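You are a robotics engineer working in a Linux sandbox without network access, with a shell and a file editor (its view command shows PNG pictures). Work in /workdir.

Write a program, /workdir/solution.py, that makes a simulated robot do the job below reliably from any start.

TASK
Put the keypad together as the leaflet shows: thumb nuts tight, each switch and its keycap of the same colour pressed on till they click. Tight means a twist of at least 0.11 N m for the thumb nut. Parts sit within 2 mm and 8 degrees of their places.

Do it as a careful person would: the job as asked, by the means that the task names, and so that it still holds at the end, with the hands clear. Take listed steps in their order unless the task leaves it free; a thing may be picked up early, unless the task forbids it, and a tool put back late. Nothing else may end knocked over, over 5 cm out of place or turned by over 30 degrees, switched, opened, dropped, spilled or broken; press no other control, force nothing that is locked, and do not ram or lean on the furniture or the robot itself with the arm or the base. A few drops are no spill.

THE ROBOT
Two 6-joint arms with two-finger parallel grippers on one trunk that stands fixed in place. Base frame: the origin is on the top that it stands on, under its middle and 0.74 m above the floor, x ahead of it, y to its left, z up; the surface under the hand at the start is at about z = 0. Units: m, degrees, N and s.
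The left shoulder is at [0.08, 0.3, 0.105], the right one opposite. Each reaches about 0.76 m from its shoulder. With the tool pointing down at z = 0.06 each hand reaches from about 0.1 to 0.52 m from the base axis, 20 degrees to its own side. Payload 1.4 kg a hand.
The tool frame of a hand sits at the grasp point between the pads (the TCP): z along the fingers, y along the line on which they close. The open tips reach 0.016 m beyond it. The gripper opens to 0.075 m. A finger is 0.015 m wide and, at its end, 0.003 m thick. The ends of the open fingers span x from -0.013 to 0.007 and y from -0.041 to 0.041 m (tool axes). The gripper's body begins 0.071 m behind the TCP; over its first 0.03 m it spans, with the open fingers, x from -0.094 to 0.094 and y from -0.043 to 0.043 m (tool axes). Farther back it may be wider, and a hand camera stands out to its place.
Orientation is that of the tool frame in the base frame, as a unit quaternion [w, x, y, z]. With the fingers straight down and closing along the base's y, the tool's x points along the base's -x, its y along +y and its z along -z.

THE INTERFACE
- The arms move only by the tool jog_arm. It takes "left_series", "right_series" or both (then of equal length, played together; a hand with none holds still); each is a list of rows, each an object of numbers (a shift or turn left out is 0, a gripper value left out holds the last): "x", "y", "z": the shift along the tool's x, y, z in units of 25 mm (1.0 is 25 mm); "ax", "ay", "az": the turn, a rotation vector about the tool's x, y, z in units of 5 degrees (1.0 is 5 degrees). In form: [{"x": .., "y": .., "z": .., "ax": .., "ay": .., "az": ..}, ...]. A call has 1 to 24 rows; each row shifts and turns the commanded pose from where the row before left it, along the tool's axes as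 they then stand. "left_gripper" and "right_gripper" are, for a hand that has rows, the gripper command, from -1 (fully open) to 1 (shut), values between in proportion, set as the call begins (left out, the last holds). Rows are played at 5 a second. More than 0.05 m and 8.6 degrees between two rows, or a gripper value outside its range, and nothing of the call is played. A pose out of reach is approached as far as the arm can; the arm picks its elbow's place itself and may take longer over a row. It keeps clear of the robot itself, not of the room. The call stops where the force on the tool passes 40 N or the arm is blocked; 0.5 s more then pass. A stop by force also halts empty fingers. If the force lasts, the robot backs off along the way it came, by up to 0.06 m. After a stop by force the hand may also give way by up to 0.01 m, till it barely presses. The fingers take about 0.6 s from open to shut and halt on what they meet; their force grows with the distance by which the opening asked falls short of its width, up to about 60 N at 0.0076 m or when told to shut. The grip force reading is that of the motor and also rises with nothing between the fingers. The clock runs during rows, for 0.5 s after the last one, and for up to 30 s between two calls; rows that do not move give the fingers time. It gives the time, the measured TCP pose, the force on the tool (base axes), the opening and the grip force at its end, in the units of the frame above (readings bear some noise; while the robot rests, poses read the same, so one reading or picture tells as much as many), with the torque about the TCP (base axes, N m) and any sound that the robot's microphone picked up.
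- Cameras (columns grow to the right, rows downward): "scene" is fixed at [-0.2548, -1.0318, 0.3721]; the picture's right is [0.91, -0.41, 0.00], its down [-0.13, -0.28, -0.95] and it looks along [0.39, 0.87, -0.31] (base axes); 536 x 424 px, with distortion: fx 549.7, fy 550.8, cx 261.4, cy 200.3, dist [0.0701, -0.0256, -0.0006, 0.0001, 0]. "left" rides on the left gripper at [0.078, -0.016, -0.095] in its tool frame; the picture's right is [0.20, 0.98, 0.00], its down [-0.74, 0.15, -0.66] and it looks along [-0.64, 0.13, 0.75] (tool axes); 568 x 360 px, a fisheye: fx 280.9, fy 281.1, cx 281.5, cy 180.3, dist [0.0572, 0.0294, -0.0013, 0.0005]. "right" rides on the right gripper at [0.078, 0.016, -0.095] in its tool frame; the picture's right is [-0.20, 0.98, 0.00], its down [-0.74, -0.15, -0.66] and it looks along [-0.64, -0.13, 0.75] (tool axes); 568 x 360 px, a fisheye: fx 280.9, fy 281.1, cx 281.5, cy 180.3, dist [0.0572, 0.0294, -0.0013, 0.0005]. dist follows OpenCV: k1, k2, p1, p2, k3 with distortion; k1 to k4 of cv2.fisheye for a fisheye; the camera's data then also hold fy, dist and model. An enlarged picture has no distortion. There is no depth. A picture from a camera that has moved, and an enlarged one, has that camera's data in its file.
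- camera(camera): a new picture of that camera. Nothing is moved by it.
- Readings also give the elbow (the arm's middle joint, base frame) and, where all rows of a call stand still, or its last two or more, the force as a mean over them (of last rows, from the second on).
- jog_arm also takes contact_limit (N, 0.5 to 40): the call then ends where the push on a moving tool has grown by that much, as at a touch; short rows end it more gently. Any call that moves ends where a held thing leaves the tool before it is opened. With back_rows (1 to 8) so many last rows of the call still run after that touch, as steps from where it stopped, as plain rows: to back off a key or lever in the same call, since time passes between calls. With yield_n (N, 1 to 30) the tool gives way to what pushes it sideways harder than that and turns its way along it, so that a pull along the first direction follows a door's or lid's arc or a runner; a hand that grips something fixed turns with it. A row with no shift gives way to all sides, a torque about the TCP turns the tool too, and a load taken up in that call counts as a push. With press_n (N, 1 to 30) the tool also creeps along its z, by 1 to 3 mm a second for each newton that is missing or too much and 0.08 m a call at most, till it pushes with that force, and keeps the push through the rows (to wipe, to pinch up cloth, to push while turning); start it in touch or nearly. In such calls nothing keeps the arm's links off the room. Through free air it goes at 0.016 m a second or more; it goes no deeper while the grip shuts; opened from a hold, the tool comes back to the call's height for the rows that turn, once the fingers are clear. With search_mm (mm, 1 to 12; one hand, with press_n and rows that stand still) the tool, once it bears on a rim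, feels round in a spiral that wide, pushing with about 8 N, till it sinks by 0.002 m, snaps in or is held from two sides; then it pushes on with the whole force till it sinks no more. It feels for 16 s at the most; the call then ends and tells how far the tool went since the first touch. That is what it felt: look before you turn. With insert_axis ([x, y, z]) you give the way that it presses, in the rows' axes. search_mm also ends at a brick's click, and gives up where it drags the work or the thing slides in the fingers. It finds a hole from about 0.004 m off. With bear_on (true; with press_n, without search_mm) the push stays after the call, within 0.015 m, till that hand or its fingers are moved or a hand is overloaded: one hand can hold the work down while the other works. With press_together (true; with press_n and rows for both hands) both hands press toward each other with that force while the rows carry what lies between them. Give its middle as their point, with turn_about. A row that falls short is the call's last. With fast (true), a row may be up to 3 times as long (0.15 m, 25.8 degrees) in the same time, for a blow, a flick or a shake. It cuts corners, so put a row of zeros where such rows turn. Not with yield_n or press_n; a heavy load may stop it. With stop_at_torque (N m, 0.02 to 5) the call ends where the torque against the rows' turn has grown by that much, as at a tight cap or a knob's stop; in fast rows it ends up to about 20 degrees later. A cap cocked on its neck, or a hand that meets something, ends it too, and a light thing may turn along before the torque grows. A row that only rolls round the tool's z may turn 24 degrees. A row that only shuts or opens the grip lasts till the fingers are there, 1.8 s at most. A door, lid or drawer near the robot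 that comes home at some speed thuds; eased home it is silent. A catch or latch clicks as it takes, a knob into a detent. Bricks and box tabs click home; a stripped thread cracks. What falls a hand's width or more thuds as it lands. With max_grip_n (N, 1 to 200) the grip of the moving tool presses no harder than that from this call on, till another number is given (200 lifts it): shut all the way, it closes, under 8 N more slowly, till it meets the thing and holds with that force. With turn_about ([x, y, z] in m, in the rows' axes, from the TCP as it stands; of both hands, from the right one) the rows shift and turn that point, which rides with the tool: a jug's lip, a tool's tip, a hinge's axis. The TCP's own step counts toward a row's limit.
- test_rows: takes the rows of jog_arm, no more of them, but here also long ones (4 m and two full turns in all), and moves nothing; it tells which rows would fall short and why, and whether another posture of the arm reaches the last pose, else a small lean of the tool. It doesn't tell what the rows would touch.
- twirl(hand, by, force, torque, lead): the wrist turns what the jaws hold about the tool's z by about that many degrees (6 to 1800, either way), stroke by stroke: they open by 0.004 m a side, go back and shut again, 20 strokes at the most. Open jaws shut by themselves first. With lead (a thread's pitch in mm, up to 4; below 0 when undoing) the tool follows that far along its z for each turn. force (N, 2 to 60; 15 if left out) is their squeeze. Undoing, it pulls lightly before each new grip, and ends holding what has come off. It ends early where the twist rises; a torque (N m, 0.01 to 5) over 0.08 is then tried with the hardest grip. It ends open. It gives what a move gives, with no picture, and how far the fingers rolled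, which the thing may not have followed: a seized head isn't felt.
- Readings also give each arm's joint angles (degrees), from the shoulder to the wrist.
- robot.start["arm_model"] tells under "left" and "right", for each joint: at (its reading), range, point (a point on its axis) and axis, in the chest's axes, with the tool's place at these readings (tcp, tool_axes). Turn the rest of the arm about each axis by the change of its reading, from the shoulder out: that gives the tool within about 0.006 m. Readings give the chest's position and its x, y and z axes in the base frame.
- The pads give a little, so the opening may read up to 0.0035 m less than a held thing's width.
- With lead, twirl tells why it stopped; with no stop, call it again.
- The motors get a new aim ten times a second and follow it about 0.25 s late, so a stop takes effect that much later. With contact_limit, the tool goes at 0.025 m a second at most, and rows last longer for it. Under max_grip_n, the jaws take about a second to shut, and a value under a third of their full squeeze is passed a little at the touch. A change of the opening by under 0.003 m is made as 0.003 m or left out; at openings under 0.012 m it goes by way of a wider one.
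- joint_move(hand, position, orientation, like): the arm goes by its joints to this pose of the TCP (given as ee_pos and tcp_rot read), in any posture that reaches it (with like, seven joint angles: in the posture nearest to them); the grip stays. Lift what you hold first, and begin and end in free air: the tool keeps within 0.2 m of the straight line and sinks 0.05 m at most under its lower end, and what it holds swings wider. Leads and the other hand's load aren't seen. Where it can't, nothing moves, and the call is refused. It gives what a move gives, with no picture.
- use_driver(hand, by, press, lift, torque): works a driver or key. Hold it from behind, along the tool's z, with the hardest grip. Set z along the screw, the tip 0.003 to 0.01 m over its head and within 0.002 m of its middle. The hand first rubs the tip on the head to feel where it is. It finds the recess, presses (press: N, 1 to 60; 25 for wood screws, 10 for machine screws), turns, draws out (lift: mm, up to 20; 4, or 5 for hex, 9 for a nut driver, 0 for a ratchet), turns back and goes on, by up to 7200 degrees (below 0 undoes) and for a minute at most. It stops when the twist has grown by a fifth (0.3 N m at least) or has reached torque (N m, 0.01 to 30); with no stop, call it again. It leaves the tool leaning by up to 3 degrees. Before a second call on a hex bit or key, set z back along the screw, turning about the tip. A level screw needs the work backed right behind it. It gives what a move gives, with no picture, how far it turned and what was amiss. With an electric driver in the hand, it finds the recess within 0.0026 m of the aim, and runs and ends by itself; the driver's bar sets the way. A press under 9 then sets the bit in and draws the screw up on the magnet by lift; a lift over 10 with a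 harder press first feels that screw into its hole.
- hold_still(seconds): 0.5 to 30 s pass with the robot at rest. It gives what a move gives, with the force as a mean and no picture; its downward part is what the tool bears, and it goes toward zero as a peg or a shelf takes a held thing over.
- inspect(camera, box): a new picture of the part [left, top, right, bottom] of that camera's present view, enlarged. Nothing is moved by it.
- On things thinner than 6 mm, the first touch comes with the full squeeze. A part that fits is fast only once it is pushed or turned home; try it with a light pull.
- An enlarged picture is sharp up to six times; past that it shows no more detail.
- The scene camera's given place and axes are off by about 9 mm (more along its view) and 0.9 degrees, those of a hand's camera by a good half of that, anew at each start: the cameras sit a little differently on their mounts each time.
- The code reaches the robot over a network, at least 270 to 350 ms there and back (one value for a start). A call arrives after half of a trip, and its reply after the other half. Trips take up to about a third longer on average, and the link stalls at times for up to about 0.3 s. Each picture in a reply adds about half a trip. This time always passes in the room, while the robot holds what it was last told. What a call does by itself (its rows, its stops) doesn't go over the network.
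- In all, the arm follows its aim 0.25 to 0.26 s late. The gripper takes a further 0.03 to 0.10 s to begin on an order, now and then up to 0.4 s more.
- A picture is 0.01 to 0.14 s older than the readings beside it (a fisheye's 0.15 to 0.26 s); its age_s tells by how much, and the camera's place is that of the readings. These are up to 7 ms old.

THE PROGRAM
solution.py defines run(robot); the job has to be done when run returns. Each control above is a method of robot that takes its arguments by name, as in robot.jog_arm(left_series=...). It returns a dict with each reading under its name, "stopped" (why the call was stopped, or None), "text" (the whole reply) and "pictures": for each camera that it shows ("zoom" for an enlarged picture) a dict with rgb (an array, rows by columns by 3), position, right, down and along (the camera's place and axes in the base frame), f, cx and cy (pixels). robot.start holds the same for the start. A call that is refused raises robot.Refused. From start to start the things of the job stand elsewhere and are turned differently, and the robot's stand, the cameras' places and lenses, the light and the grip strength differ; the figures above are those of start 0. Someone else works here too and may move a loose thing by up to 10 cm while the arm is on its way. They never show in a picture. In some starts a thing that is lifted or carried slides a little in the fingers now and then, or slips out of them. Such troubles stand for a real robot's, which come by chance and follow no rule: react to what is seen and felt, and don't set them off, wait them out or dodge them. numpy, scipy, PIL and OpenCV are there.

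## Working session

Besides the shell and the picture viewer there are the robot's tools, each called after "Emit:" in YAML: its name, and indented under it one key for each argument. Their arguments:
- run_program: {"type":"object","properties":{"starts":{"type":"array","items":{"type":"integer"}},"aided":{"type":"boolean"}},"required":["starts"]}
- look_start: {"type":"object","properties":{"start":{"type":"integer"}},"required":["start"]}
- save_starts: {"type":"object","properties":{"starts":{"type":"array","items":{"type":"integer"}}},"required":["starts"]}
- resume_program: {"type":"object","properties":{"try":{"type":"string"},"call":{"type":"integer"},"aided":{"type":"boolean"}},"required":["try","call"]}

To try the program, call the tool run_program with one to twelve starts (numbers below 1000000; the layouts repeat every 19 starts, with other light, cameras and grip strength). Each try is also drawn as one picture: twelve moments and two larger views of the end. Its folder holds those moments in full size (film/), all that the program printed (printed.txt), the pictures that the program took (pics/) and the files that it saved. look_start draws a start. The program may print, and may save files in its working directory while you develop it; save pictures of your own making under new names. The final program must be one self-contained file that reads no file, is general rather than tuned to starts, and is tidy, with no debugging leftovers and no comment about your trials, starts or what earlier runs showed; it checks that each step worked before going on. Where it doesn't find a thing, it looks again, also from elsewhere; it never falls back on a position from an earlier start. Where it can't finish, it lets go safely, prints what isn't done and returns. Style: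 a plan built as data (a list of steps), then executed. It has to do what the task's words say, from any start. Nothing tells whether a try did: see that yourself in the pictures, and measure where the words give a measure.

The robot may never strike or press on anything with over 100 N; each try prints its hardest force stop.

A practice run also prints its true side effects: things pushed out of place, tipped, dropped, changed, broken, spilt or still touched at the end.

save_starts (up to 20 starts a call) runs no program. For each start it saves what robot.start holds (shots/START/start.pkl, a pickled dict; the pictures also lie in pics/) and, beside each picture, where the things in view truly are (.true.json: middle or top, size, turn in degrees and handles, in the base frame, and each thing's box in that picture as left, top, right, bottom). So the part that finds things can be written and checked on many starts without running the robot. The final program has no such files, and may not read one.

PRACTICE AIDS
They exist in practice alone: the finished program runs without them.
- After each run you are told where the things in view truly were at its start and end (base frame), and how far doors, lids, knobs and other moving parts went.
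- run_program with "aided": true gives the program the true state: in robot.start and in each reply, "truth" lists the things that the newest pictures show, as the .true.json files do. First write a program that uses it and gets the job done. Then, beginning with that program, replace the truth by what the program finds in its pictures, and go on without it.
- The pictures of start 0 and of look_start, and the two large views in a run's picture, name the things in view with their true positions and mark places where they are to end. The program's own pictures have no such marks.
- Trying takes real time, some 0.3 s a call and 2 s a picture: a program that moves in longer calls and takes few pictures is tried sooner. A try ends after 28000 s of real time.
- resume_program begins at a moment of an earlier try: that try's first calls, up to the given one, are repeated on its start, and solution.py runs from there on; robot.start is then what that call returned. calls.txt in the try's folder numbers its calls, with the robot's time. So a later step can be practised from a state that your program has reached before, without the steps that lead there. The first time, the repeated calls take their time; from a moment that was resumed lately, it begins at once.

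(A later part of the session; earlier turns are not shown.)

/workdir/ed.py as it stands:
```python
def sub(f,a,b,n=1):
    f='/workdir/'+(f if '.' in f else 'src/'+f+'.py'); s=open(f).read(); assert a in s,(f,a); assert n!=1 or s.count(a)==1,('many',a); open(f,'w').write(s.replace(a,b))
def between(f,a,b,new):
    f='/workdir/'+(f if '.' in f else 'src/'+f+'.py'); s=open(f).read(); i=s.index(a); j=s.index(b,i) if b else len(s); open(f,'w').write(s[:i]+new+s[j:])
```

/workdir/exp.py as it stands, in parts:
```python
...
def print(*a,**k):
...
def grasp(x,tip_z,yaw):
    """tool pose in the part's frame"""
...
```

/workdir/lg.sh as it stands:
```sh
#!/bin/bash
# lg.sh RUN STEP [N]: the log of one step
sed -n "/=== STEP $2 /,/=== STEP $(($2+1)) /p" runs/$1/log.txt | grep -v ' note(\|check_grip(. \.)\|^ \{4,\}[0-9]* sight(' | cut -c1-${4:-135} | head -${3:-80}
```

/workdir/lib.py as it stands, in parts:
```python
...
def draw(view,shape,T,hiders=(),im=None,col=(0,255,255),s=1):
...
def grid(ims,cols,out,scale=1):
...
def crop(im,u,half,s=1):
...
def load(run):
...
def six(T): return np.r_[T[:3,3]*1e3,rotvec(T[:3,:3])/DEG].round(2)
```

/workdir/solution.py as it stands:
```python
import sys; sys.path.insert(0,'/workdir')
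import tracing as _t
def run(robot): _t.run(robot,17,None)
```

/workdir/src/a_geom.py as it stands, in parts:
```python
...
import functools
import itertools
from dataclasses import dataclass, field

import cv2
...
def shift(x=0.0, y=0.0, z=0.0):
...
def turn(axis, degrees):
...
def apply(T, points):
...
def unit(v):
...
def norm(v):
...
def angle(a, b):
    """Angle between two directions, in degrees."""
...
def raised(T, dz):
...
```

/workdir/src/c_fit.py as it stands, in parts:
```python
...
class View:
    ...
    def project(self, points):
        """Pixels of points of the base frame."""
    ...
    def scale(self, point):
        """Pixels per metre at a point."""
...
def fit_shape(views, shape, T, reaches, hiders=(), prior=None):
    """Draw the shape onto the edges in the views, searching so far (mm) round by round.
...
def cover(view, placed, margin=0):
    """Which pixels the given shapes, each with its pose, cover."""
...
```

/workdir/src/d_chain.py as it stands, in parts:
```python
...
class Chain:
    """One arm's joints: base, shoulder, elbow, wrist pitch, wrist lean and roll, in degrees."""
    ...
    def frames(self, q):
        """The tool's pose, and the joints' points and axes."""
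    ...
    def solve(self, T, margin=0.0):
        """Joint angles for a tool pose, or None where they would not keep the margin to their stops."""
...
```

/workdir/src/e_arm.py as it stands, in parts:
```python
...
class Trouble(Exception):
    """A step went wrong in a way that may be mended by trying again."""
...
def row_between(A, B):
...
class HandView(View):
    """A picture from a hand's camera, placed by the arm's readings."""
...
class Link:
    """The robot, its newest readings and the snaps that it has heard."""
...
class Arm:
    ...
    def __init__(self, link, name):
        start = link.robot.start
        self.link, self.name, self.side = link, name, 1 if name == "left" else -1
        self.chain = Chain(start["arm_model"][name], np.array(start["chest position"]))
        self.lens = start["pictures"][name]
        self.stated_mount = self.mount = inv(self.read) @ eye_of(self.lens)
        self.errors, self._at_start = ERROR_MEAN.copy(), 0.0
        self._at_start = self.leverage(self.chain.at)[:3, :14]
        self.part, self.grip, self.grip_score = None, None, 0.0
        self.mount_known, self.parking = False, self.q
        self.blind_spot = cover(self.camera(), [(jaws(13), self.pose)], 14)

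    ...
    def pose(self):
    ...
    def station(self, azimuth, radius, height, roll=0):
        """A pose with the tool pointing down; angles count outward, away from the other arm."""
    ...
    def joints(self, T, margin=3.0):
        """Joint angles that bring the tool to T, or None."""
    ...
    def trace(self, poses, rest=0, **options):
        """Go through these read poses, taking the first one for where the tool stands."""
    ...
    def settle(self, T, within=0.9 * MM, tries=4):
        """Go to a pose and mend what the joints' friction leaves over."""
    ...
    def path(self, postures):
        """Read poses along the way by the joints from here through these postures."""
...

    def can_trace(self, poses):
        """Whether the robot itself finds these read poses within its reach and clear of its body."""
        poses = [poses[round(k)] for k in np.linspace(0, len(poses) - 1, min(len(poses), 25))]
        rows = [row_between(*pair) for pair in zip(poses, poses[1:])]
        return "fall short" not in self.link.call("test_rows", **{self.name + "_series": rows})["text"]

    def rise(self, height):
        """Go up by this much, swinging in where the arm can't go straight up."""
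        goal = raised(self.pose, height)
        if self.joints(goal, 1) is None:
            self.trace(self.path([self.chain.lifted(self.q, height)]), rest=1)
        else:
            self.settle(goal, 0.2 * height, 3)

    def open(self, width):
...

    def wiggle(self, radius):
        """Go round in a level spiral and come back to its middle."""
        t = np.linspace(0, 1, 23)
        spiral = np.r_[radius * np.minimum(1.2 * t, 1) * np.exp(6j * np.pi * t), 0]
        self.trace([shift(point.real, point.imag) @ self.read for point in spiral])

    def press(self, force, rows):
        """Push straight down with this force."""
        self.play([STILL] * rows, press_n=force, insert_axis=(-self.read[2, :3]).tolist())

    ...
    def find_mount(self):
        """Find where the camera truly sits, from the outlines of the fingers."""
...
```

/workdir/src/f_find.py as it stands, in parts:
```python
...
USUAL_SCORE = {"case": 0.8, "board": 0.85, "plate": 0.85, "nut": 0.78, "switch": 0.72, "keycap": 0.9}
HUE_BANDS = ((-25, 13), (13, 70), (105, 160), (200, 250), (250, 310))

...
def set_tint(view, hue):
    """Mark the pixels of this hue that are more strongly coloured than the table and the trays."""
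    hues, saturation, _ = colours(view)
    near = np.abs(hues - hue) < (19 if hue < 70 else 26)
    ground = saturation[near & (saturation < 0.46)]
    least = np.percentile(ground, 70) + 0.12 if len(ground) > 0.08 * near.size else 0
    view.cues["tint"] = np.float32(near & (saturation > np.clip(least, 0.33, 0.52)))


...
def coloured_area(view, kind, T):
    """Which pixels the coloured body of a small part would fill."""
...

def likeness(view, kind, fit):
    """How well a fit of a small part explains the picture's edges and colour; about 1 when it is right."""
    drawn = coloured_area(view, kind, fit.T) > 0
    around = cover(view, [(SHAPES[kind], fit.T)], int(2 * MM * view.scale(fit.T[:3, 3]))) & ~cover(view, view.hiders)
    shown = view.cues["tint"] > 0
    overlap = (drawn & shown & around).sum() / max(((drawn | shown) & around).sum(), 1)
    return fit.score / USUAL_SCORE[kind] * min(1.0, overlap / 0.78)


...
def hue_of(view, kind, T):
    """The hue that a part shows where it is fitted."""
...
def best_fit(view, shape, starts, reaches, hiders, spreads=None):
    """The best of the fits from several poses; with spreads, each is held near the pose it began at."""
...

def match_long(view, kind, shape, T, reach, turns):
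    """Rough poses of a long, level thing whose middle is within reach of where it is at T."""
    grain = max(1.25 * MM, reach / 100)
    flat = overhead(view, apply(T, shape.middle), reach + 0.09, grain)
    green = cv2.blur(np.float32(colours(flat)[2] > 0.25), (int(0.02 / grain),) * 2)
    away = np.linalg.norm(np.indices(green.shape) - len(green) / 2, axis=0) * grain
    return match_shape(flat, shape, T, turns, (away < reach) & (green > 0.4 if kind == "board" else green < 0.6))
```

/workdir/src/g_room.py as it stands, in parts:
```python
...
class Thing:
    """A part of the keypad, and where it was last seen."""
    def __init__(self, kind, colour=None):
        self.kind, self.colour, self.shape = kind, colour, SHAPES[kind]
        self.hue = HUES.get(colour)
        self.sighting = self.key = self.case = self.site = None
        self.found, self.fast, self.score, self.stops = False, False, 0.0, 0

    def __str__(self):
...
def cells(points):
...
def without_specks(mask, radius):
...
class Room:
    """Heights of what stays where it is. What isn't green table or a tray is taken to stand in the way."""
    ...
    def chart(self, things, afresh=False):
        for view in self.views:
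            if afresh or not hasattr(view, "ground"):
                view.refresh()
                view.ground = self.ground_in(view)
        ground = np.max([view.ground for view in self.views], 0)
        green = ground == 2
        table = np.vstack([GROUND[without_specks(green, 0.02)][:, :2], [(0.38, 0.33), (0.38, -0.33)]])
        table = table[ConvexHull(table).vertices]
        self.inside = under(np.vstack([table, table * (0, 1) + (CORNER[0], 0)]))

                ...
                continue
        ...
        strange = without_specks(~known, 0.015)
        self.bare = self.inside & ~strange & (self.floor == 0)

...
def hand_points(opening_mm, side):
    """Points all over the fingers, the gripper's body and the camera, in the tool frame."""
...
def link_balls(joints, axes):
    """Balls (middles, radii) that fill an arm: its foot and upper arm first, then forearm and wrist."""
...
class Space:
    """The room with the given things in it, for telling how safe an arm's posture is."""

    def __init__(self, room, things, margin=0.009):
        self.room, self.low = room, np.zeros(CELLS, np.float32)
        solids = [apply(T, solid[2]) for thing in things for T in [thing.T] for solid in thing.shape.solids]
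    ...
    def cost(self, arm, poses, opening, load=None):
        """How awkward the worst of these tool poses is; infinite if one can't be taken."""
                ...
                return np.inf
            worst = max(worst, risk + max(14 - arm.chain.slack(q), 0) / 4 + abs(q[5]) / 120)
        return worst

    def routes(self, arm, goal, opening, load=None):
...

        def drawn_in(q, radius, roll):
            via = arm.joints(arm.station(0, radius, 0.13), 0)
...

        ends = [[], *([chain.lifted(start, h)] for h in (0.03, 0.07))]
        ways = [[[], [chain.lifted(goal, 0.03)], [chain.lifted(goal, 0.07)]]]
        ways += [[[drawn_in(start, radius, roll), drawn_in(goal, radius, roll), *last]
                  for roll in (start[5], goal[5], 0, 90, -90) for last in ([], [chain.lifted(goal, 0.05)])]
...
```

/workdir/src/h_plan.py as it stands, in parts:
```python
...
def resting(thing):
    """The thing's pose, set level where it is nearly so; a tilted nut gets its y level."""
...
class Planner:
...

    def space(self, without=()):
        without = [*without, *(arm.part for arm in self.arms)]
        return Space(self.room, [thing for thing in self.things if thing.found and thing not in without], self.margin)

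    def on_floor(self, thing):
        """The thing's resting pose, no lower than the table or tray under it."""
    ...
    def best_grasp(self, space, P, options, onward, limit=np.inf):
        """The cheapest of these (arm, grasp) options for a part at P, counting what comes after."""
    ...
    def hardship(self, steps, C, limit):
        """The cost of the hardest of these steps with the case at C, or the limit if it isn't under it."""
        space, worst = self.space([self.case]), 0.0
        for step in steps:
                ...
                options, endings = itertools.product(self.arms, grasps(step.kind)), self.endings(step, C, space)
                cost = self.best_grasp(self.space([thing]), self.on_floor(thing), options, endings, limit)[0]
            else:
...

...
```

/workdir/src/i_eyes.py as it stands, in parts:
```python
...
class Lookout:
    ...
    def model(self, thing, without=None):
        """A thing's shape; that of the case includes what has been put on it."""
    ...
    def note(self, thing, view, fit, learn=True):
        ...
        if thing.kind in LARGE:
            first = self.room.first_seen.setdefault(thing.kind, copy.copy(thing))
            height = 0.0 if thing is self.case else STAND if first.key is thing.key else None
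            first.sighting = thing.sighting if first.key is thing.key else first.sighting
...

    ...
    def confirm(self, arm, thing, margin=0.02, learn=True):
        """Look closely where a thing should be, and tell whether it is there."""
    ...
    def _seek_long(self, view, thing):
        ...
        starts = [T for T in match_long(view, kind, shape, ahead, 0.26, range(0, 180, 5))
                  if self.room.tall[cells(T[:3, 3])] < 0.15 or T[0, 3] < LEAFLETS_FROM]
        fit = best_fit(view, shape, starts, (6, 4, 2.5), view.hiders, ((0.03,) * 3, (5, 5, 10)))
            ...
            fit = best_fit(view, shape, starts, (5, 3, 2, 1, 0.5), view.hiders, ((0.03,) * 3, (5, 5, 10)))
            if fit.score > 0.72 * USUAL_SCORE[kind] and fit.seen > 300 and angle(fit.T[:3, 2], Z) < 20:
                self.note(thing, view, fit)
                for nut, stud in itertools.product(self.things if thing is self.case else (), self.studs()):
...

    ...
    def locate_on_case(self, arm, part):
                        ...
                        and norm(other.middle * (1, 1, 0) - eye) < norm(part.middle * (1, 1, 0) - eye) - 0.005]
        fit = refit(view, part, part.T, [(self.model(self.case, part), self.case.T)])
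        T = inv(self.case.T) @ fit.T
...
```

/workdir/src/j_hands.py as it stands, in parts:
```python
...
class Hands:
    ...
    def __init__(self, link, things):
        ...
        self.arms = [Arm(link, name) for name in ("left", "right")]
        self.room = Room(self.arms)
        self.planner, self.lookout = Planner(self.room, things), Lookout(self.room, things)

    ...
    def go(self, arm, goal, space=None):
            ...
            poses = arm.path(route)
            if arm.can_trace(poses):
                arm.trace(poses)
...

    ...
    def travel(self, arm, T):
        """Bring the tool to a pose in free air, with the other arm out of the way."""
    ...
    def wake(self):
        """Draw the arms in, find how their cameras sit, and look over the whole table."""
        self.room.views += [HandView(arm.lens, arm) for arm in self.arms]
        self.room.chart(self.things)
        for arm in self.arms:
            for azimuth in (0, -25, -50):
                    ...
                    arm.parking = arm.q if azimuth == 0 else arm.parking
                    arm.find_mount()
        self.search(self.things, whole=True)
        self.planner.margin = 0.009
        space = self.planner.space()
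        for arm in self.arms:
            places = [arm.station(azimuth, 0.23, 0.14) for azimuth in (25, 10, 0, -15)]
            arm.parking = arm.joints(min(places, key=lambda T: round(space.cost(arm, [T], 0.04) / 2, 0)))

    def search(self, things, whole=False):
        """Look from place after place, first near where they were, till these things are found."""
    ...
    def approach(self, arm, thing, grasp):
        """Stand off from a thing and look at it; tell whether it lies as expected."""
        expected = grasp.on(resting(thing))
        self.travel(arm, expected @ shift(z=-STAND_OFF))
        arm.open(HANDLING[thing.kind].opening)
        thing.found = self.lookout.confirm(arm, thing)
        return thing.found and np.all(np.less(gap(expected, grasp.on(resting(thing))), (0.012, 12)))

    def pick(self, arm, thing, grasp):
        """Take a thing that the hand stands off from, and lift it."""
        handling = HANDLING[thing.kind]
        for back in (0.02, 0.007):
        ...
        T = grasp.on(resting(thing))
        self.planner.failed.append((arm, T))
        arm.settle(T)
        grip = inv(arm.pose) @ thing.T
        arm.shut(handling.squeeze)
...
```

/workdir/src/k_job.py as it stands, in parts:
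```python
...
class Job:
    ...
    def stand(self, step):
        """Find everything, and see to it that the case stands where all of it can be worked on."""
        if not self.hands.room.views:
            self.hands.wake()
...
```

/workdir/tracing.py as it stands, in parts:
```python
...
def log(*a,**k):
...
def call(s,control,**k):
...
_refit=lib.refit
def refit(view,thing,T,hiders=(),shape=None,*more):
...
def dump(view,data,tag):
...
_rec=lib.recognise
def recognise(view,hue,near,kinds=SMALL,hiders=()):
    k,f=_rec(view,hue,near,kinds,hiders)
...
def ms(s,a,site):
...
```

```bash
cd /workdir; ./lg.sh 036_start14 16 24 150; grep -n "PRINT" runs/036_start14/log.txt | head -8;  ./lg.sh 036_start14 3 400 150 | grep -B12 -m1 PRINT;  ./lg.sh 036_start14 4 400 150 | grep -B12 -m1 PRINT
```

```text
=== STEP 16 click the purple keycap call 1206 t 1658 real 1636
1206 choose(click the purple keycap [purple keycap]) -> [purple keycap R g(0,0,0)]  
1206 approach(R purple keycap g(0,0,0))
  1209 travel(R <409 -518 66 h70 t0>) -> None  
  1210 open(R 0.03) -> None F[-1.1, 1.0, 0.3] w29.0 tw 0.00 
  1211 refit purple keycap 0.47 n243 d [-3.2 -1.   2.7  3.5  0.1  1.6]
1211 search([purple keycap])
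  1212 open(R 0.013) -> None F[-0.8, 1.1, 0.7] w13.0 tw -0.01 
  1215 travel(R <294 -435 150 h-120 t0>) -> None  
  1215 scan(R)
    1217 rec hue 295 [ 410. -515.    9.] keycap 1.01 <410 -514 5 h-21 t0> tilt 0
    = (0, array([-0.6, -1.5,  3.4]))
1217 choose(click the purple keycap [purple keycap]) -> [purple keycap R g(270,0,0)]  
1217 approach(R purple keycap g(270,0,0))
  1220 travel(R <411 -515 66 h69 t0>) -> None  
  1221 open(R 0.03) -> None F[1.2, 0.0, 0.9] w30.0 tw 0.03 
  1222 refit purple keycap 0.49 n254 d [-1.6 -1.4  2.8  0.6 -2.6  1.4]
1222 search([purple keycap])
  1223 open(R 0.013) -> None F[1.1, -0.6, 0.1] w13.0 tw 0.01 
  1226 travel(R <294 -435 150 h-120 t0>) -> None  
  1226 scan(R)
    1228 rec hue 295 [ 409. -514.    9.] keycap 1.01 <410 -513 6 h-20 t0> tilt 0
    = (0, array([-0.6, -1.5,  3.4]))
1228 choose(click the purple keycap [purple keycap]) -> [purple keycap R g(270,0,0)]  
492:PRINT tighten the brass nut: the fingers didn't close on the brass nut
517:PRINT tighten the brass nut: the fingers didn't close on the brass nut
542:PRINT tighten the brass nut: the fingers didn't close on the brass nut
567:PRINT tighten the brass nut: the fingers didn't close on the brass nut
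592:PRINT tighten the brass nut: the fingers didn't close on the brass nut
1598:PRINT click the purple keycap: it isn't where it was
1671:PRINT click the purple keycap: it isn't where it was
1744:PRINT click the purple keycap: it isn't where it was
    [477 jog_arm] None ["right hand out of reach, approached as far as the arm can: row 1 (row 1: the arm would meet the robot's body; short by 0.007 
  477 settle(R <130 -391 41 h72 t0> 0.0015 2) -> None [ 0.5  0.3 -7.5 -0.1  0.   0.1] 
  478 refit brass nut 0.85 n248 d [-1.6  0.7 -2.8 -0.6 -0.   0. ]
    [479 jog_arm] None ["right hand out of reach, approached as far as the arm can: row 1 (row 1: the arm would meet the robot's body; short by 0.012 
    [480 jog_arm] None ["right hand out of reach, approached as far as the arm can: row 1 (row 1: the arm would meet the robot's body; short by 0.012 
  480 settle(R <129 -392 25 h72 t0> 0.0015 2) -> None [  2.1   1.1 -23.2  -0.1   0.    0.1] 
  481 refit brass nut 0.85 n248 d [-0.  -0.   0.   0.2  0.   0. ]
    [482 jog_arm] None ["right hand out of reach, approached as far as the arm can: row 1 (row 1: the arm would meet the robot's body; short by 0.015 
    [483 jog_arm] None ["right hand out of reach, approached as far as the arm can: row 1 (row 1: the arm would meet the robot's body; short by 0.015 
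  483 settle(R <129 -392 18 h72 t0>) -> None [  2.2   1.  -30.2  -0.1   0.    0.1] 
  484 shut(R 45) -> None F[0.7, 0.0, 0.4] w0.0 
  !! pick the fingers didn't close on the brass nut
PRINT tighten the brass nut: the fingers didn't close on the brass nut
```

```bash
cd /workdir; cat > k1.py <<'E'
from tracing import *
import lib
fs=sys.argv[1:]; ims=[]; ms=[]
for f in fs:
    v,(kind,col,T,hid,sh)=pickle.load(open(f,'rb')); v.cues={}; v.smoothed={}; v.colours=None
    th=Thing(kind,col); fit=lib_refit(v,th,T,hid,sh) if 0 else __import__('tracing')._refit(v,th,T,hid,sh)
    print(f[-28:],'%.2f'%fit.score,six(inv(T)@fit.T).round(1),'raw %.2f'%fit_shape([v],th.shape,fit.T,(0.4,),v.hiders+hid).score,'hue %.0f'%hue_of(v,kind,fit.T))
    im=draw(v,th.shape,fit.T,v.hiders+hid); m=np.uint8(np.dstack([v.cues['tint']*255]*3)) if 'tint' in v.cues else im*0
    u=v.project(apply(T,th.shape.middle)); h=int(0.022*v.scale(T[:3,3])) if kind in SMALL else 284
    ims.append(cv2.resize(crop(im,u,h),(300,300))); ms.append(cv2.resize(crop(m,u,h),(300,300)))
grid(ims+ms,len(ims),'v/a.png')
E
python k1.py runs/036_start0/dbg/{0975,0977,1008,1015}_green_keycap.pkl runs/036_start14/dbg/{1211,1222}_purple_keycap.pkl
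```

```text
t0/dbg/0975_green_keycap.pkl 0.77 [ 3.3  4.6 -6.5  0.  -0.  -0.1] raw 0.84 hue 116
t0/dbg/0977_green_keycap.pkl 0.71 [0.2 0.1 0.5 0.  0.  0.1] raw 0.79 hue 120
t0/dbg/1008_green_keycap.pkl 0.72 [  1.4   1.3  -1.6 -54.   -6.9 -12.3] raw 0.58 hue 127
t0/dbg/1015_green_keycap.pkl 0.39 [-1.2  2.5 -0.3 56.1  8.6 10.3] raw 0.36 hue 124
4/dbg/1211_purple_keycap.pkl 0.47 [-3.2 -1.   2.7  3.5  0.1  1.6] raw 0.72 hue 286
4/dbg/1222_purple_keycap.pkl 0.49 [-1.6 -1.4  2.8  0.6 -2.6  1.4] raw 0.76 hue 286
```

View /workdir/v/a.png

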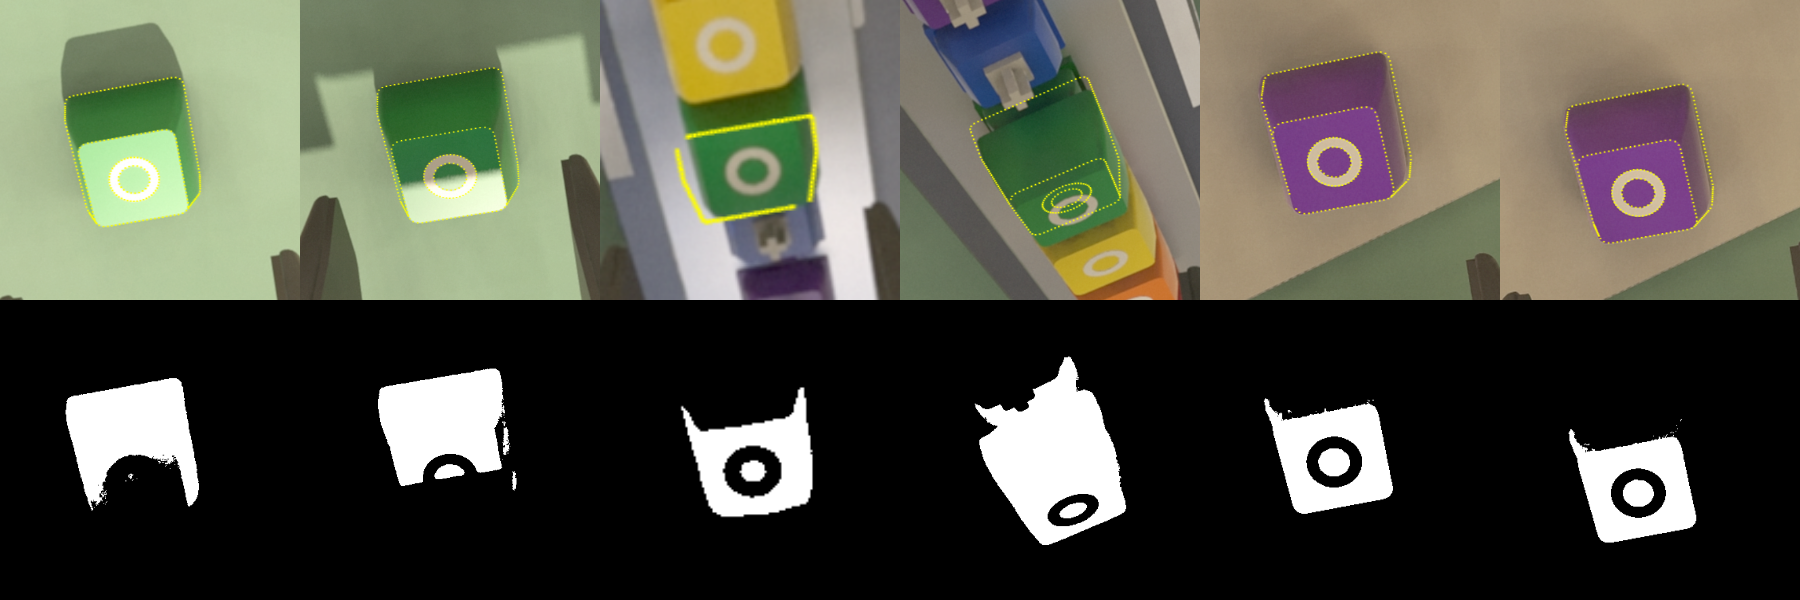

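```bash
cd /workdir; cat > x3.py <<'E'
import sys; sys.path.insert(0,'/workdir')
from tracing import *
def run(robot):
    link=Link(robot); arms=[Arm(link,'left'),Arm(link,'right')]; arm=arms[0]; ch=arm.chain; rng=np.random.default_rng(0); out=[]
    try:
        arm.trace(arm.path([arm.joints(arm.station(0,0.22,0.1))]))
        shown=0
        while len(out)<700:
            if len(out)<500: T=arm.station(rng.uniform(-110,110),rng.uniform(0.06,0.2),rng.uniform(0.018,0.07),rng.uniform(-180,180))
            else: T=pose(rot(Z*rng.uniform(-4,4))@DOWN,(rng.uniform(0,0.17),rng.uniform(-0.1,0.14),rng.uniform(0.018,0.07)))
            T=T@turn(Y,rng.uniform(-40,26))@turn(X,rng.uniform(-10,10)); q=ch.solve(T,2)
            if q is None: continue
            via=ch.solve(arm.station(0,0.24,0.1)); via=np.r_[q[0],via[1:5],q[5]]
            poses=arm.path([via,q]); poses=[poses[round(k)] for k in np.linspace(0,len(poses)-1,min(len(poses),25))]
            rows=[row_between(*p) for p in zip(poses,poses[1:])]
            t=robot.test_rows(left_series=rows)['text']; out.append((q,len(rows),t))
            if 'short' in t and shown<3: shown+=1; log(len(rows),t)
        pickle.dump((out,link.readings.get('arm_model')),open('self.pkl','wb'))
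    except Exception: log(traceback.format_exc())
E
cp x3.py solution.py; grep -m2 "test_rows" runs/036_start2/log.txt | cut -c1-300
```

```text
    [463 test_rows] None ["left hand would fall short: row 10 (row 10: the arm would meet the robot's body; short by 0.008 m and 4.0 degrees; no clear posture reaches the last pose from h"]
    [464 test_rows] None ["left hand would fall short: row 11 (row 11: the arm would meet the robot's body; short by 0.008 m and 4.0 degrees; no clear posture reaches the last pose from h"]
```

Emit:
run_program:
  starts: [1]

```text
start 1: the program ran to its end; ended at 277 s after 701 calls; force stops 0; side effects: none; picture: runs/037_start1/film.png
truly, at the start (base frame, m): keypad case middle [0.253, -0.077, 0.015], turned 178.0 degrees; circuit board middle [0.477, 0.181, 0.013], turned -89.0 degrees; switch plate middle [0.462, -0.333, 0.016], turned -92.0 degrees; thumb nut middle [0.235, 0.183, 0.006], turned 101.0 degrees; thumb nut middle [0.177, -0.198, 0.006], turned 1.0 degrees; red switch middle [0.296, -0.013, 0.008], turned -106.0 degrees; orange switch middle [0.281, 0.143, 0.014], turned 180.0 degrees; yellow switch middle [0.224, -0.167, 0.008], turned 175.0 degrees; green switch middle [0.589, 0.195, 0.008], turned 84.0 degrees; blue switch middle [0.414, 0.215, 0.014], turned 127.0 degrees; purple switch middle [0.417, -0.055, 0.008], turned -10.0 degrees; red keycap middle [0.178, -0.495, 0.006], turned 164.0 degrees; orange keycap middle [0.4, -0.155, 0.006], turned -2.0 degrees; yellow keycap middle [0.302, -0.395, 0.012], turned 136.0 degrees; green keycap middle [0.497, -0.039, 0.006], turned -108.0 degrees; blue keycap middle [0.28, -0.179, 0.006], turned -104.0 degrees
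truly, at the end (base frame, m): keypad case middle [0.253, -0.077, 0.015], turned 178.0 degrees; circuit board middle [0.477, 0.181, 0.013], turned -89.0 degrees; switch plate middle [0.462, -0.333, 0.016], turned -92.0 degrees; thumb nut middle [0.235, 0.183, 0.006], turned 101.0 degrees; thumb nut middle [0.177, -0.198, 0.006], turned 1.0 degrees; red switch middle [0.296, -0.013, 0.008], turned -106.0 degrees; orange switch middle [0.281, 0.143, 0.014], turned 180.0 degrees; yellow switch middle [0.224, -0.167, 0.008], turned 175.0 degrees; green switch middle [0.589, 0.195, 0.008], turned 84.0 degrees; blue switch middle [0.414, 0.215, 0.014], turned 127.0 degrees; purple switch middle [0.417, -0.055, 0.008], turned -10.0 degrees; red keycap middle [0.178, -0.495, 0.006], turned 164.0 degrees; orange keycap middle [0.4, -0.155, 0.006], turned -2.0 degrees; yellow keycap middle [0.302, -0.395, 0.012], turned 136.0 degrees; green keycap middle [0.497, -0.039, 0.006], turned -108.0 degrees; blue keycap middle [0.28, -0.179, 0.006], turned -104.0 degrees
```

```bash
cd /workdir; cut -c1-420 runs/037_start1/log.txt; cat > s1.py <<'E'
from lib import *
import re,collections
out,_=pickle.load(open('runs/037_start1/self.pkl','rb')); st=pickle.load(open('shots/1/start.pkl','rb'))
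ch=Chain(st['arm_model']['left'],np.array(st['chest position']))
R=[]
print(collections.Counter(re.sub(r'[\d.]+','N',t)[:130] for q,n,t in out).most_common(6))
for k,(q,n,t) in enumerate(out):
    bad='fall short' in t and re.search(r'\b%d\b'%n,t.split('(')[0]) is not None
    T,j,a=ch.frames(q); mid,rad=link_balls(j,a); hand=apply(T,hand_points(75,1)); d=cdist(hand,mid[:5])-rad[:5]
    limbs=(mid[3:,None]+rad[3:,None,None]*AROUND).reshape(-1,3)
    pole=(cdist(np.vstack([hand,limbs]),POLE[0])-POLE[1]).min()
    R.append((bad,'fall short' in t,d.min()*1e3,pole*1e3,np.unravel_index(d.argmin(),d.shape)[1],norm((T[:3,3]-ch.foot)[:2])*1e3,k>=500))
R=np.array(R,float)
for lo in range(-40,100,10):
    m=(R[:,2]>=lo)&(R[:,2]<lo+10)&(R[:,6]==0)&(R[:,3]>50); p=(R[:,3]>=lo)&(R[:,3]<lo+10)&(R[:,6]==1)
    print(lo,'self',m.sum(),R[m,0].sum(),R[m,1].sum(),'pole',p.sum(),R[p,0].sum(),R[p,1].sum())
E
python s1.py
```

```text
24 left hand would fall short: row 21, 22, 23, 24 (row 21: the arm would meet the robot's body; short by 0.013 m and 1.0 degrees; no clear posture reaches the last pose from here)
11 left hand would fall short: row 9, 10, 11 (row 9: the arm would meet the robot's body; short by 0.011 m and 1.0 degrees; no clear posture reaches the last pose from here)
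24 left hand would fall short: row 23, 24 (row 23: the arm would meet the robot's body; short by 0.016 m and 0.0 degrees; no clear posture reaches the last pose from here)
[('every row is in reach', 248), ("left hand would fall short: row N (row N: the arm would meet the robot's body; short by N m and N degrees; no clear posture reache", 133), ("left hand would fall short: row N, N (row N: the arm would meet the robot's body; short by N m and N degrees; no clear posture rea", 116), ("left hand would fall short: row N, N, N (row N: the arm would meet the robot's body; short by N m and N degrees; no clear posture ", 59), ("left hand would fall short: row N, N, N, N (row N: the arm would meet the robot's body; short by N m and N degrees; no clear postu", 29), ("left hand would fall short: row N, N, N, N, N (row N: the arm would meet the robot's body; short by N m and N degrees; no clear po", 28)]
-40 self 56 55.0 56.0 pole 5 5.0 5.0
-30 self 68 68.0 68.0 pole 14 14.0 14.0
-20 self 60 59.0 60.0 pole 51 46.0 50.0
-10 self 46 43.0 44.0 pole 27 22.0 26.0
0 self 50 19.0 19.0 pole 18 11.0 14.0
10 self 34 13.0 13.0 pole 22 4.0 8.0
20 self 30 10.0 12.0 pole 14 1.0 4.0
30 self 15 5.0 5.0 pole 17 1.0 3.0
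40 self 35 0.0 0.0 pole 9 1.0 2.0
50 self 23 0.0 0.0 pole 4 0.0 0.0
60 self 16 0.0 0.0 pole 8 0.0 0.0
70 self 8 0.0 0.0 pole 8 0.0 0.0
80 self 2 0.0 0.0 pole 1 0.0 0.0
90 self 0 0.0 0.0 pole 1 0.0 0.0
```

```bash
cd /workdir; cat >> s1.py <<'E'
print()
for k,(q,n,t) in enumerate(out):
    if R[k,0] and R[k,2]>12 and R[k,3]>12:
        T,j,a=ch.frames(q); mid,rad=link_balls(j,a); hp=hand_points(75,1); hand=apply(T,hp); d=cdist(hand,mid[:5])-rad[:5]
        rel=hand-ch.foot; box=np.maximum(np.abs(rel)-(0.038,0.102,0.02),0); b=np.linalg.norm(box,axis=1)
        print(k,R[k,2:6].round(),q.round(),(T[:3,3]*1e3).round(),'plate %.0f'%(b.min()*1e3),(hp[b.argmin()]*1e3).round(),t.split('short by')[1][:8])
print()
for k,(q,n,t) in enumerate(out):
    if not R[k,1]:
        T,j,a=ch.frames(q); hand=apply(T,hand_points(75,1)); rel=hand-ch.foot; b=np.linalg.norm(np.maximum(np.abs(rel)-(0.038,0.102,0.02),0),axis=1)
        if b.min()<0.03: print('ok',k,'plate %.0f'%(b.min()*1e3),end='; ')
E
python s1.py | tail -n +16
```

```text
5 [ 41.  47.   1. 177.] [123. -20. 141.  59. 110. -63.] [ 55. 124.  59.] plate 41 [-10. -42.   9.]  0.024 m
9 [ 32. 169.   1. 196.] [-126.  -33.  161.   38.   67.  104.] [ 46. 495.  19.] plate 0 [-71.  56. -36.]  0.02 m 
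31 [ 14. 142.   1. 142.] [-104.  -30.  151.   53.   89.   59.] [ 67. 442.  20.] plate 0 [ 7. 42.  9.]  0.028 m
39 [ 38.  53.   1. 165.] [ 78. -16. 137.  70. 123. 105.] [145. 159.  52.] plate 37 [ 7. 42.  9.]  0.012 m
43 [ 22. 106.   1. 142.] [ 38.  -8. 134.  71.  72.  42.] [104. 165.  68.] plate 31 [-4. 40. 16.]  0.01 m 
47 [ 24.  14.   1. 157.] [ 98. -15. 142.  65. 111. -68.] [140. 164.  54.] plate 34 [-16. -43.   2.]  0.007 m
60 [ 21. 182.   1. 104.] [-88. -16. 139.  67.  93.  27.] [ 76. 403.  44.] plate 13 [-4. 38. 16.]  0.032 m
64 [ 20. 173.   1. 118.] [-109.  -22.  143.   61.   85.   25.] [ 52. 418.  38.] plate 0 [-4. 38. 16.]  0.011 m
65 [ 16.  67.   1. 141.] [ 75. -22. 138.  71.  91.  90.] [ 57. 159.  56.] plate 25 [ 7. 38. 16.]  0.018 m
69 [ 12.  45.   1. 154.] [  86.  -25.  147.   60.   78. -112.] [ 74. 147.  18.] plate 5 [-16. -43.   2.]  0.026 m
73 [ 35. 211.   1. 123.] [-77. -10. 131.  72.  90.  27.] [107. 414.  64.] plate 31 [-4. 38. 16.]  0.013 m
87 [ 15.  32.   1. 198.] [ 125.  -34.  148.   55.  103. -115.] [ 17. 107.  61.] plate 51 [-94. -58. -43.]  0.009 m
100 [ 29. 203.   1. 137.] [-81. -11. 131.  71.  93. -42.] [ 43. 436.  66.] plate 33 [ -4. -38.  16.]  0.012 m
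110 [ 20.  24.   0. 188.] [ 127.  -31.  158.   47.  113. -113.] [ 48. 112.  26.] plate 10 [-94. -58. -43.]  0.039 m
176 [ 16.  79.   1. 138.] [-81. -42. 158.  55.  51. -80.] [148. 407.  19.] plate 9 [ 98. -16. -90.]  0.009 m
177 [ 29.  34.   1. 145.] [121.  -8. 136.  66. 107. -34.] [ 56. 155.  53.] plate 14 [ -4. -40.  16.]  0.014 m
204 [ 13.  62.   1. 161.] [  80.  -24.  146.   60.   93. -105.] [136. 158.  27.] plate 25 [-21. -38.  -5.]  0.005 m
222 [ 21.  13.   1. 139.] [114.  -9. 141.  60. 102. -45.] [ 70. 161.  28.] plate 0 [ -4. -40.  16.]  0.014 m
236 [ 17.  12.   1. 117.] [ 89.  -8. 139.  62.  81.  15.] [ 25. 188.  30.] plate 0 [-4. 38. 16.]  0.025 m
239 [ 45.  19.   1. 179.] [115. -11. 143.  57. 113. -73.] [ 95. 125.  39.] plate 25 [-71. -56. -36.]  0.011 m
246 [ 17.  19.   1. 146.] [103. -31. 141.  60.  86. -42.] [ 46. 154.  60.] plate 23 [  7. -40.  16.]  0.019 m
251 [ 12.  65.   1. 155.] [ 53. -28. 153.  57.  70.  84.] [ 55. 145.  32.] plate 10 [-16.  43.   2.]  0.032 m
258 [ 31.  72.   1. 161.] [ 59. -23. 145.  57.  84.  74.] [ 87. 142.  34.] plate 14 [-16.  43.   2.]  0.006 m
262 [ 26. 247.   1. 111.] [-73.  -2. 131.  75.  87.  24.] [118. 395.  59.] plate 27 [-4. 38. 16.]  0.028 m
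269 [ 24. 100.   1. 125.] [ 65. -18. 140.  63.  89.  32.] [ 88. 179.  42.] plate 9 [ 7. 38. 16.]  0.005 m
321 [ 13.  69.   1. 154.] [119. -36. 156.  55. 108. -85.] [ 83. 148.  30.] plate 3 [-21. -44.  -5.]  0.011 m
361 [ 15.  30.   1. 171.] [124.  -7. 135.  55. 101. -19.] [  6. 138.  31.] plate 41 [  7. -40.  16.]  0.03 m 
366 [ 31.  31.   1. 178.] [ 116.  -20.  135.   69.   97. -100.] [ 46. 123.  69.] plate 55 [ -4. -40.  16.]  0.024 m
368 [ 34.  30.   1. 167.] [ 86. -27. 147.  50.  73. -68.] [ 62. 133.  25.] plate 22 [  7. -44.  -5.]  0.007 m
379 [ 24. 197.   1. 139.] [-113.  -15.  133.   70.   91.   53.] [ 37. 437.  64.] plate 33 [-4. 38. 16.]  0.007 m
383 [ 21. 128.   1. 155.] [-96. -32. 147.  58.  79. -84.] [ 34. 453.  36.] plate 11 [  7. -42.   9.]  0.006 m
394 [ 13. 198.   1. 138.] [-23. -21. 153.  57. 113. -60.] [108. 429.  26.] plate 0 [ -4. -40.  16.]  0.024 m
399 [ 37.  44.   1. 164.] [ 64. -16. 143.  59.  87.  88.] [ 79. 137.  24.] plate 16 [-16.  43.   2.]  0.004 m
442 [ 22. 192.   1. 152.] [ -85.  -14.  139.   68.   76. -115.] [ 77. 451.  26.] plate 8 [-10. -42.   9.]  0.01 m 
444 [ 31.  51.   1. 151.] [  75.  -13.  137.   71.   60. -105.] [ 53. 149.  40.] plate 11 [  7. -40.  16.]  0.014 m
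448 [ 14.  28.   1. 141.] [ 95. -24. 148.  56.  99. -62.] [113. 169.  25.] plate 0 [ -4. -40.  16.]  0.014 m
453 [ 22.  74.   1. 140.] [ 67.  -8. 135.  71.  75.  50.] [ 37. 163.  60.] plate 27 [-4. 38. 16.]  0.026 m
463 [ 13. 129.   1. 141.] [-62. -30. 149.  57.  91. -71.] [ 84. 439.  28.] plate 0 [ -4. -40.  16.]  0.023 m
509 [ 40.  45.   1. 166.] [ 82. -15. 136.  67.  86.  83.] [ 29. 138.  53.] plate 29 [-4. 40. 16.]  0.028 m
512 [203.  16.   4. 374.] [80. 35. 75. 75. 89. 51.] [ 89. -73.  54.] plate 232 [ 7. 40. 16.]  0.041 m
527 [ 43.  21.   1. 178.] [112. -23. 139.  57.  79. -68.] [  3. 132.  49.] plate 33 [  7. -40.  16.]  0.021 m
548 [231.  37.   4. 378.] [ 82.  25.  94.  58. 122.  75.] [163. -64.  38.] plate 216 [  7.  58. -43.]  0.025 m
614 [ 73.  14.   1. 227.] [  89.  -18.  140.   49.   90. -102.] [107.  78.  42.] plate 65 [-94. -58. -43.]  0.011 m
687 [153.  16.   4. 330.] [ 88.  24.  93.  67. 104. -42.] [139. -21.  65.] plate 189 [  7. -40.  16.]  0.045 m

ok 14 plate 28; ok 15 plate 18; ok 67 plate 24; ok 90 plate 27; ok 207 plate 14; ok 212 plate 23; ok 230 plate 16; ok 232 plate 29; ok 235 plate 28; ok 265 plate 16; ok 268 plate 7; ok 293 plate 13; ok 320 plate 24; ok 342 plate 25; ok 363 plate 18; ok 427 plate 17; ok 450 plate 21; ok 466 plate 25; ok 580 plate 28; 
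```

```bash
cd /workdir; python - <<'E'
from ed import *
# --- colour
sub('f_find','''HUE_BANDS = ((-25, 13), (13, 70), (105, 160), (200, 250), (250, 310))''','''HUE_BANDS = ((-25, 13), (13, 70), (100, 175), (195, 252), (252, 335))''')
sub('f_find','''    near = np.abs(hues - hue) < (19 if hue < 70 else 26)
''','''    low, high = (hue - 19, hue + 19) if hue < 70 else (85, 175) if hue < 185 else HUE_BANDS[3 + (hue > 252)]
    near = (hues > low) & (hues <= high)
''')
between('f_find','def likeness(','def recognise(','''def in_plain_sight(view):
    """Which pixels are neither hidden nor bleached by the sun."""
    return ~cover(view, view.hiders) & (view.rgb.max(-1) < 225)


def likeness(view, kind, fit):
    """How well a fit of a small part explains the picture's edges and colour; about 1 when it is right."""
    drawn = coloured_area(view, kind, fit.T) > 0
    around = cover(view, [(SHAPES[kind], fit.T)], int(2 * MM * view.scale(fit.T[:3, 3]))) & in_plain_sight(view)
    shown = view.cues["tint"] > 0
    overlap = (drawn & shown & around).sum() / max(((drawn | shown) & around).sum(), 1)
    return fit.score / USUAL_SCORE[kind] * min(1.0, overlap / 0.78)


def filled(view, kind, T):
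    """The share of a small part's visible area that shows its colour."""
    drawn = (coloured_area(view, kind, T) > 0) & in_plain_sight(view)
    return (view.cues["tint"][drawn].sum() + 10) / (drawn.sum() + 10)


''')
sub('f_find','''def match_long(''','''def beats_chance(view, shape, fit):
    """Whether a fit finds clearly more edges than the shape does anywhere, as it would on a speckled ground."""
    beside = fit.T @ shift(4 * MM, 2.5 * MM) @ turn(Z, 6)
    return fit.score > 0.25 + fit_shape([view], shape, beside, (0.3,), view.hiders, (beside, (1e-6,) * 3, (1e-3,) * 3)).score


def match_long(''')
sub('i_eyes','''            if fit.score > 0.72 * USUAL_SCORE[kind] and fit.seen > 300 and angle(fit.T[:3, 2], Z) < 20:
''','''            plausible = fit.seen > 300 and angle(fit.T[:3, 2], Z) < 20 and abs(fit.T[2, 3]) < 0.06
            if plausible and fit.score > 0.75 * USUAL_SCORE[kind] and beats_chance(view, shape, fit):
''')
sub('i_eyes','''                  if self.room.tall[cells(T[:3, 3])] < 0.15 or T[0, 3] < LEAFLETS_FROM]''','''                  if T[0, 3] > 0 and (self.room.tall[cells(T[:3, 3])] < 0.15 or T[0, 3] < LEAFLETS_FROM)]''')
sub('i_eyes','''            first = self.room.first_seen.setdefault(thing.kind, copy.copy(thing))
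''','''            first = self.room.first_seen.get(thing.kind)
            if first is None or (thing.untouched and norm(first.middle - middle) > 0.15):
                first = self.room.first_seen[thing.kind] = copy.copy(thing)
''')
sub('g_room','''        self.found, self.fast, self.score, self.stops = False, False, 0.0, 0
''','''        self.found, self.untouched, self.fast, self.score, self.stops = False, True, False, 0.0, 0
''')
sub('j_hands','''        self.planner.failed.append((arm, T))
        arm.settle(T)
''','''        thing.untouched = False
        arm.settle(T)
''')
sub('j_hands','''        expected = grasp.on(resting(thing))
        self.travel(arm, expected @ shift(z=-STAND_OFF))''','''        expected = grasp.on(resting(thing))
        self.planner.failed.append((arm, expected))
        self.travel(arm, expected @ shift(z=-STAND_OFF))''')
sub('j_hands','''        thing.found = self.lookout.confirm(arm, thing)
        return thing.found and np.all(np.less(gap(expected, grasp.on(resting(thing))), (0.012, 12)))
''','''        thing.found = self.lookout.confirm(arm, thing)
        as_expected = thing.found and np.all(np.less(gap(expected, grasp.on(resting(thing))), (0.012, 12)))
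        if thing.found and not as_expected:
            self.planner.failed.pop()
        return as_expected
''')
between('i_eyes','        fit = refit(view, part, part.T, [(self.model',None,'''        hiders = [(self.model(self.case, part), self.case.T)]
        fit = refit(view, part, part.T, hiders)
        if part.kind in SMALL:
            seated = best_fit(view, part.shape, [raised(part.T, height * MM) for height in (0, 1.5, 3)], (1.2, 0.7, 0.4),
                              view.hiders + hiders, ((0.5 * MM, 0.5 * MM, 1.5 * MM), (1.5, 1.5, 3)))
            colour = min(1.0, filled(view, part.kind, seated.T) / 0.6)
            seated.score *= colour / USUAL_SCORE[part.kind]
            if part.fast and colour > 0.6:
                return part.site, view
            fit = seated if seated.score > 0.8 * fit.score else fit
        T = inv(self.case.T) @ fit.T
        if part.kind in SMALL:  # its bearing is seen better than its distance
            ray = unit(apply(T, part.shape.middle) - apply(inv(self.case.T), view.eye[:3, 3]))
            farther = (part.site - T)[:2, 3] @ ray[:2] / max(ray[:2] @ ray[:2], 0.15)
            T = pose(p=ray * np.clip(farther, -4 * MM, 4 * MM)) @ T
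        return T if fit.score > 0.55 else None, view
''')
# --- the robot's own check
between('e_arm','    def can_trace(','    def rise(','''    def shortfalls(self, poses):
        """For each step through these read poses, whether the robot finds it out of reach or against its body."""
        poses = [poses[round(k)] for k in np.linspace(0, len(poses) - 1, min(len(poses), 25))]
        rows = [row_between(*pair) for pair in zip(poses, poses[1:])]
        text = self.link.call("test_rows", **{self.name + "_series": rows})["text"]
        short = re.findall(r"\\d+", text.partition("fall short")[2].partition("(")[0])
        return [str(number + 1) in short for number in range(len(rows))]

    def allowed(self, T):
        """Whether the robot lets the tool go to T. It is asked where its body is near."""
        q = self.joints(T, 0)
        key = tuple(np.round(q))
        if min(norm((T[:3, 3] - self.chain.foot)[:2]), norm(T[:2, 3])) < 0.21 and key not in self.barred:
            self.barred[key] = self.shortfalls(self.path([self.drawn_in(q, 0.26, q[5]), q]))[-1]
        return not self.barred.get(key)

    def drawn_in(self, q, radius, roll):
        """The posture that faces the same way as another, with the tool raised and at this radius."""
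        return np.r_[q[0], self.joints(self.station(0, radius, 0.13), 0)[1:5], roll]

''')
sub('e_arm','''        self.mount_known, self.parking = False, self.q
''','''        self.mount_known, self.parking, self.barred = False, self.q, {}
''')
between('e_arm','    def wiggle(','    def press(','')
sub('a_geom','import itertools\n','import itertools\nimport re\n')
sub('j_hands','if arm.can_trace(poses):','if not any(arm.shortfalls(poses)):')
between('g_room','        def drawn_in(','        ends = [[]','')
sub('g_room','[[[drawn_in(start, radius, roll), drawn_in(goal, radius, roll), *last]','[[[arm.drawn_in(start, radius, roll), arm.drawn_in(goal, radius, roll), *last]')
sub('g_room','''abs(q[5]) / 120)
        return worst''','''abs(q[5]) / 120)
        return worst if self.rough or arm.allowed(poses[0]) else np.inf''')
sub('g_room','''    """The room with the given things in it, for telling how safe an arm's posture is."""

    def __init__(self, room, things, margin=0.009):
        self.room, self.low = room, np.zeros(CELLS, np.float32)''','''    """The room with the given things in it, for telling how safe a posture is; if rough, the robot isn't asked."""

    def __init__(self, room, things, margin, rough):
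        self.room, self.rough, self.low = room, rough, np.zeros(CELLS, np.float32)''')
sub('h_plan','''    def space(self, without=()):
        without = [*without, *(arm.part for arm in self.arms)]
        return Space(self.room, [thing for thing in self.things if thing.found and thing not in without], self.margin)''','''    def space(self, without=(), rough=False):
        without = [*without, *(arm.part for arm in self.arms)]
        present = [thing for thing in self.things if thing.found and thing not in without]
        return Space(self.room, present, self.margin, rough)''')
sub('h_plan','space, worst = self.space([self.case]), 0.0','space, worst = self.space([self.case], rough=True), 0.0')
sub('h_plan','self.best_grasp(self.space([thing]), self.on_floor(thing), options, endings, limit)[0]','self.best_grasp(self.space([thing], rough=True), self.on_floor(thing), options, endings, limit)[0]')
# --- bare table by majority
sub('g_room','''        ground = np.max([view.ground for view in self.views], 0)
        green = ground == 2
''','''        for_green, against = (sum(view.ground == value for view in self.views) for value in (2, 1))
        green = for_green > 0
''')
sub('g_room','''        self.bare = self.inside & ~strange & (self.floor == 0)''','''        self.bare = self.inside & ~strange & (self.floor == 0) & ~without_specks(against > for_green, 0.012)''')
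# --- waking can be taken up again
sub('j_hands','''        self.room.views += [HandView(arm.lens, arm) for arm in self.arms]
        self.room.chart(self.things)
''','''        self.room.views = self.room.views or [HandView(arm.lens, arm) for arm in self.arms]
        self.room.chart(self.things)
''')
sub('j_hands','''                    arm.find_mount()
''','''                    arm.find_mount()
            if not arm.mount_known:
                raise Trouble(f"the {arm.name} camera doesn't make out its fingers")
''')
sub('j_hands','''space.cost(arm, [T], 0.04) / 2, 0)))
''','''space.cost(arm, [T], 0.04) / 2, 0)))
        self.awake = True
''')
sub('j_hands','''        self.room = Room(self.arms)
''','''        self.room, self.awake = Room(self.arms), False
''')
sub('k_job','if not self.hands.room.views:','if not self.hands.awake:')
E
python k1.py runs/036_start0/dbg/{0975,0977,1008,1015}_green_keycap.pkl runs/036_start14/dbg/{1211,1222}_purple_keycap.pkl; python - <<'E'
import pickle,sys
sys.path.insert(0,'/workdir')
from tracing import *
v,_=pickle.load(open('/workdir/runs/036_start0/dbg/0975_green_keycap.pkl','rb')); u=v.project(apply(_[2],(0.004,0.004,0.011))).astype(int); print(v.rgb[u[1]-40:u[1]+41:10,u[0]], v.rgb[20,20])
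v,(k,c,T,h,s)=pickle.load(open('/workdir/runs/036_start4/dbg/0201_plate.pkl','rb')); v.cues={};v.smoothed={};v.colours=None
import tracing; f=tracing._refit(v,Thing(k),T,h,s); f=fit_shape([v],s,f.T,(0.5,),v.hiders); print(f.score,beats_chance(v,s,f))
E
```

```text
t0/dbg/0975_green_keycap.pkl 0.93 [ 3.3  4.6 -6.6 -0.   0.  -0.1] raw 0.84 hue 116
t0/dbg/0977_green_keycap.pkl 0.87 [0.2 0.1 0.4 0.  0.  0.1] raw 0.79 hue 120
t0/dbg/1008_green_keycap.pkl 0.80 [ 0.   1.  -2.1  0.8  0.  -0.3] raw 0.84 hue 111
t0/dbg/1015_green_keycap.pkl 0.93 [-0.6  0.4 -1.4 54.1  6.8 12.3] raw 0.86 hue 123
4/dbg/1211_purple_keycap.pkl 0.94 [-3.2 -1.8  2.6 -0.2  0.1 -0.2] raw 0.86 hue 286
4/dbg/1222_purple_keycap.pkl 0.96 [-2.  -1.3  3.1  0.5 -0.5  0.3] raw 0.85 hue 286
[[254 255 248]
 [173 240 154]
 [175 241 157]
 [180 241 158]
 [254 255 255]
 [185 245 164]
 [184 244 164]
 [188 244 168]
 [150 176 124]] [130 152 106]
0.4855635383005707 False
```

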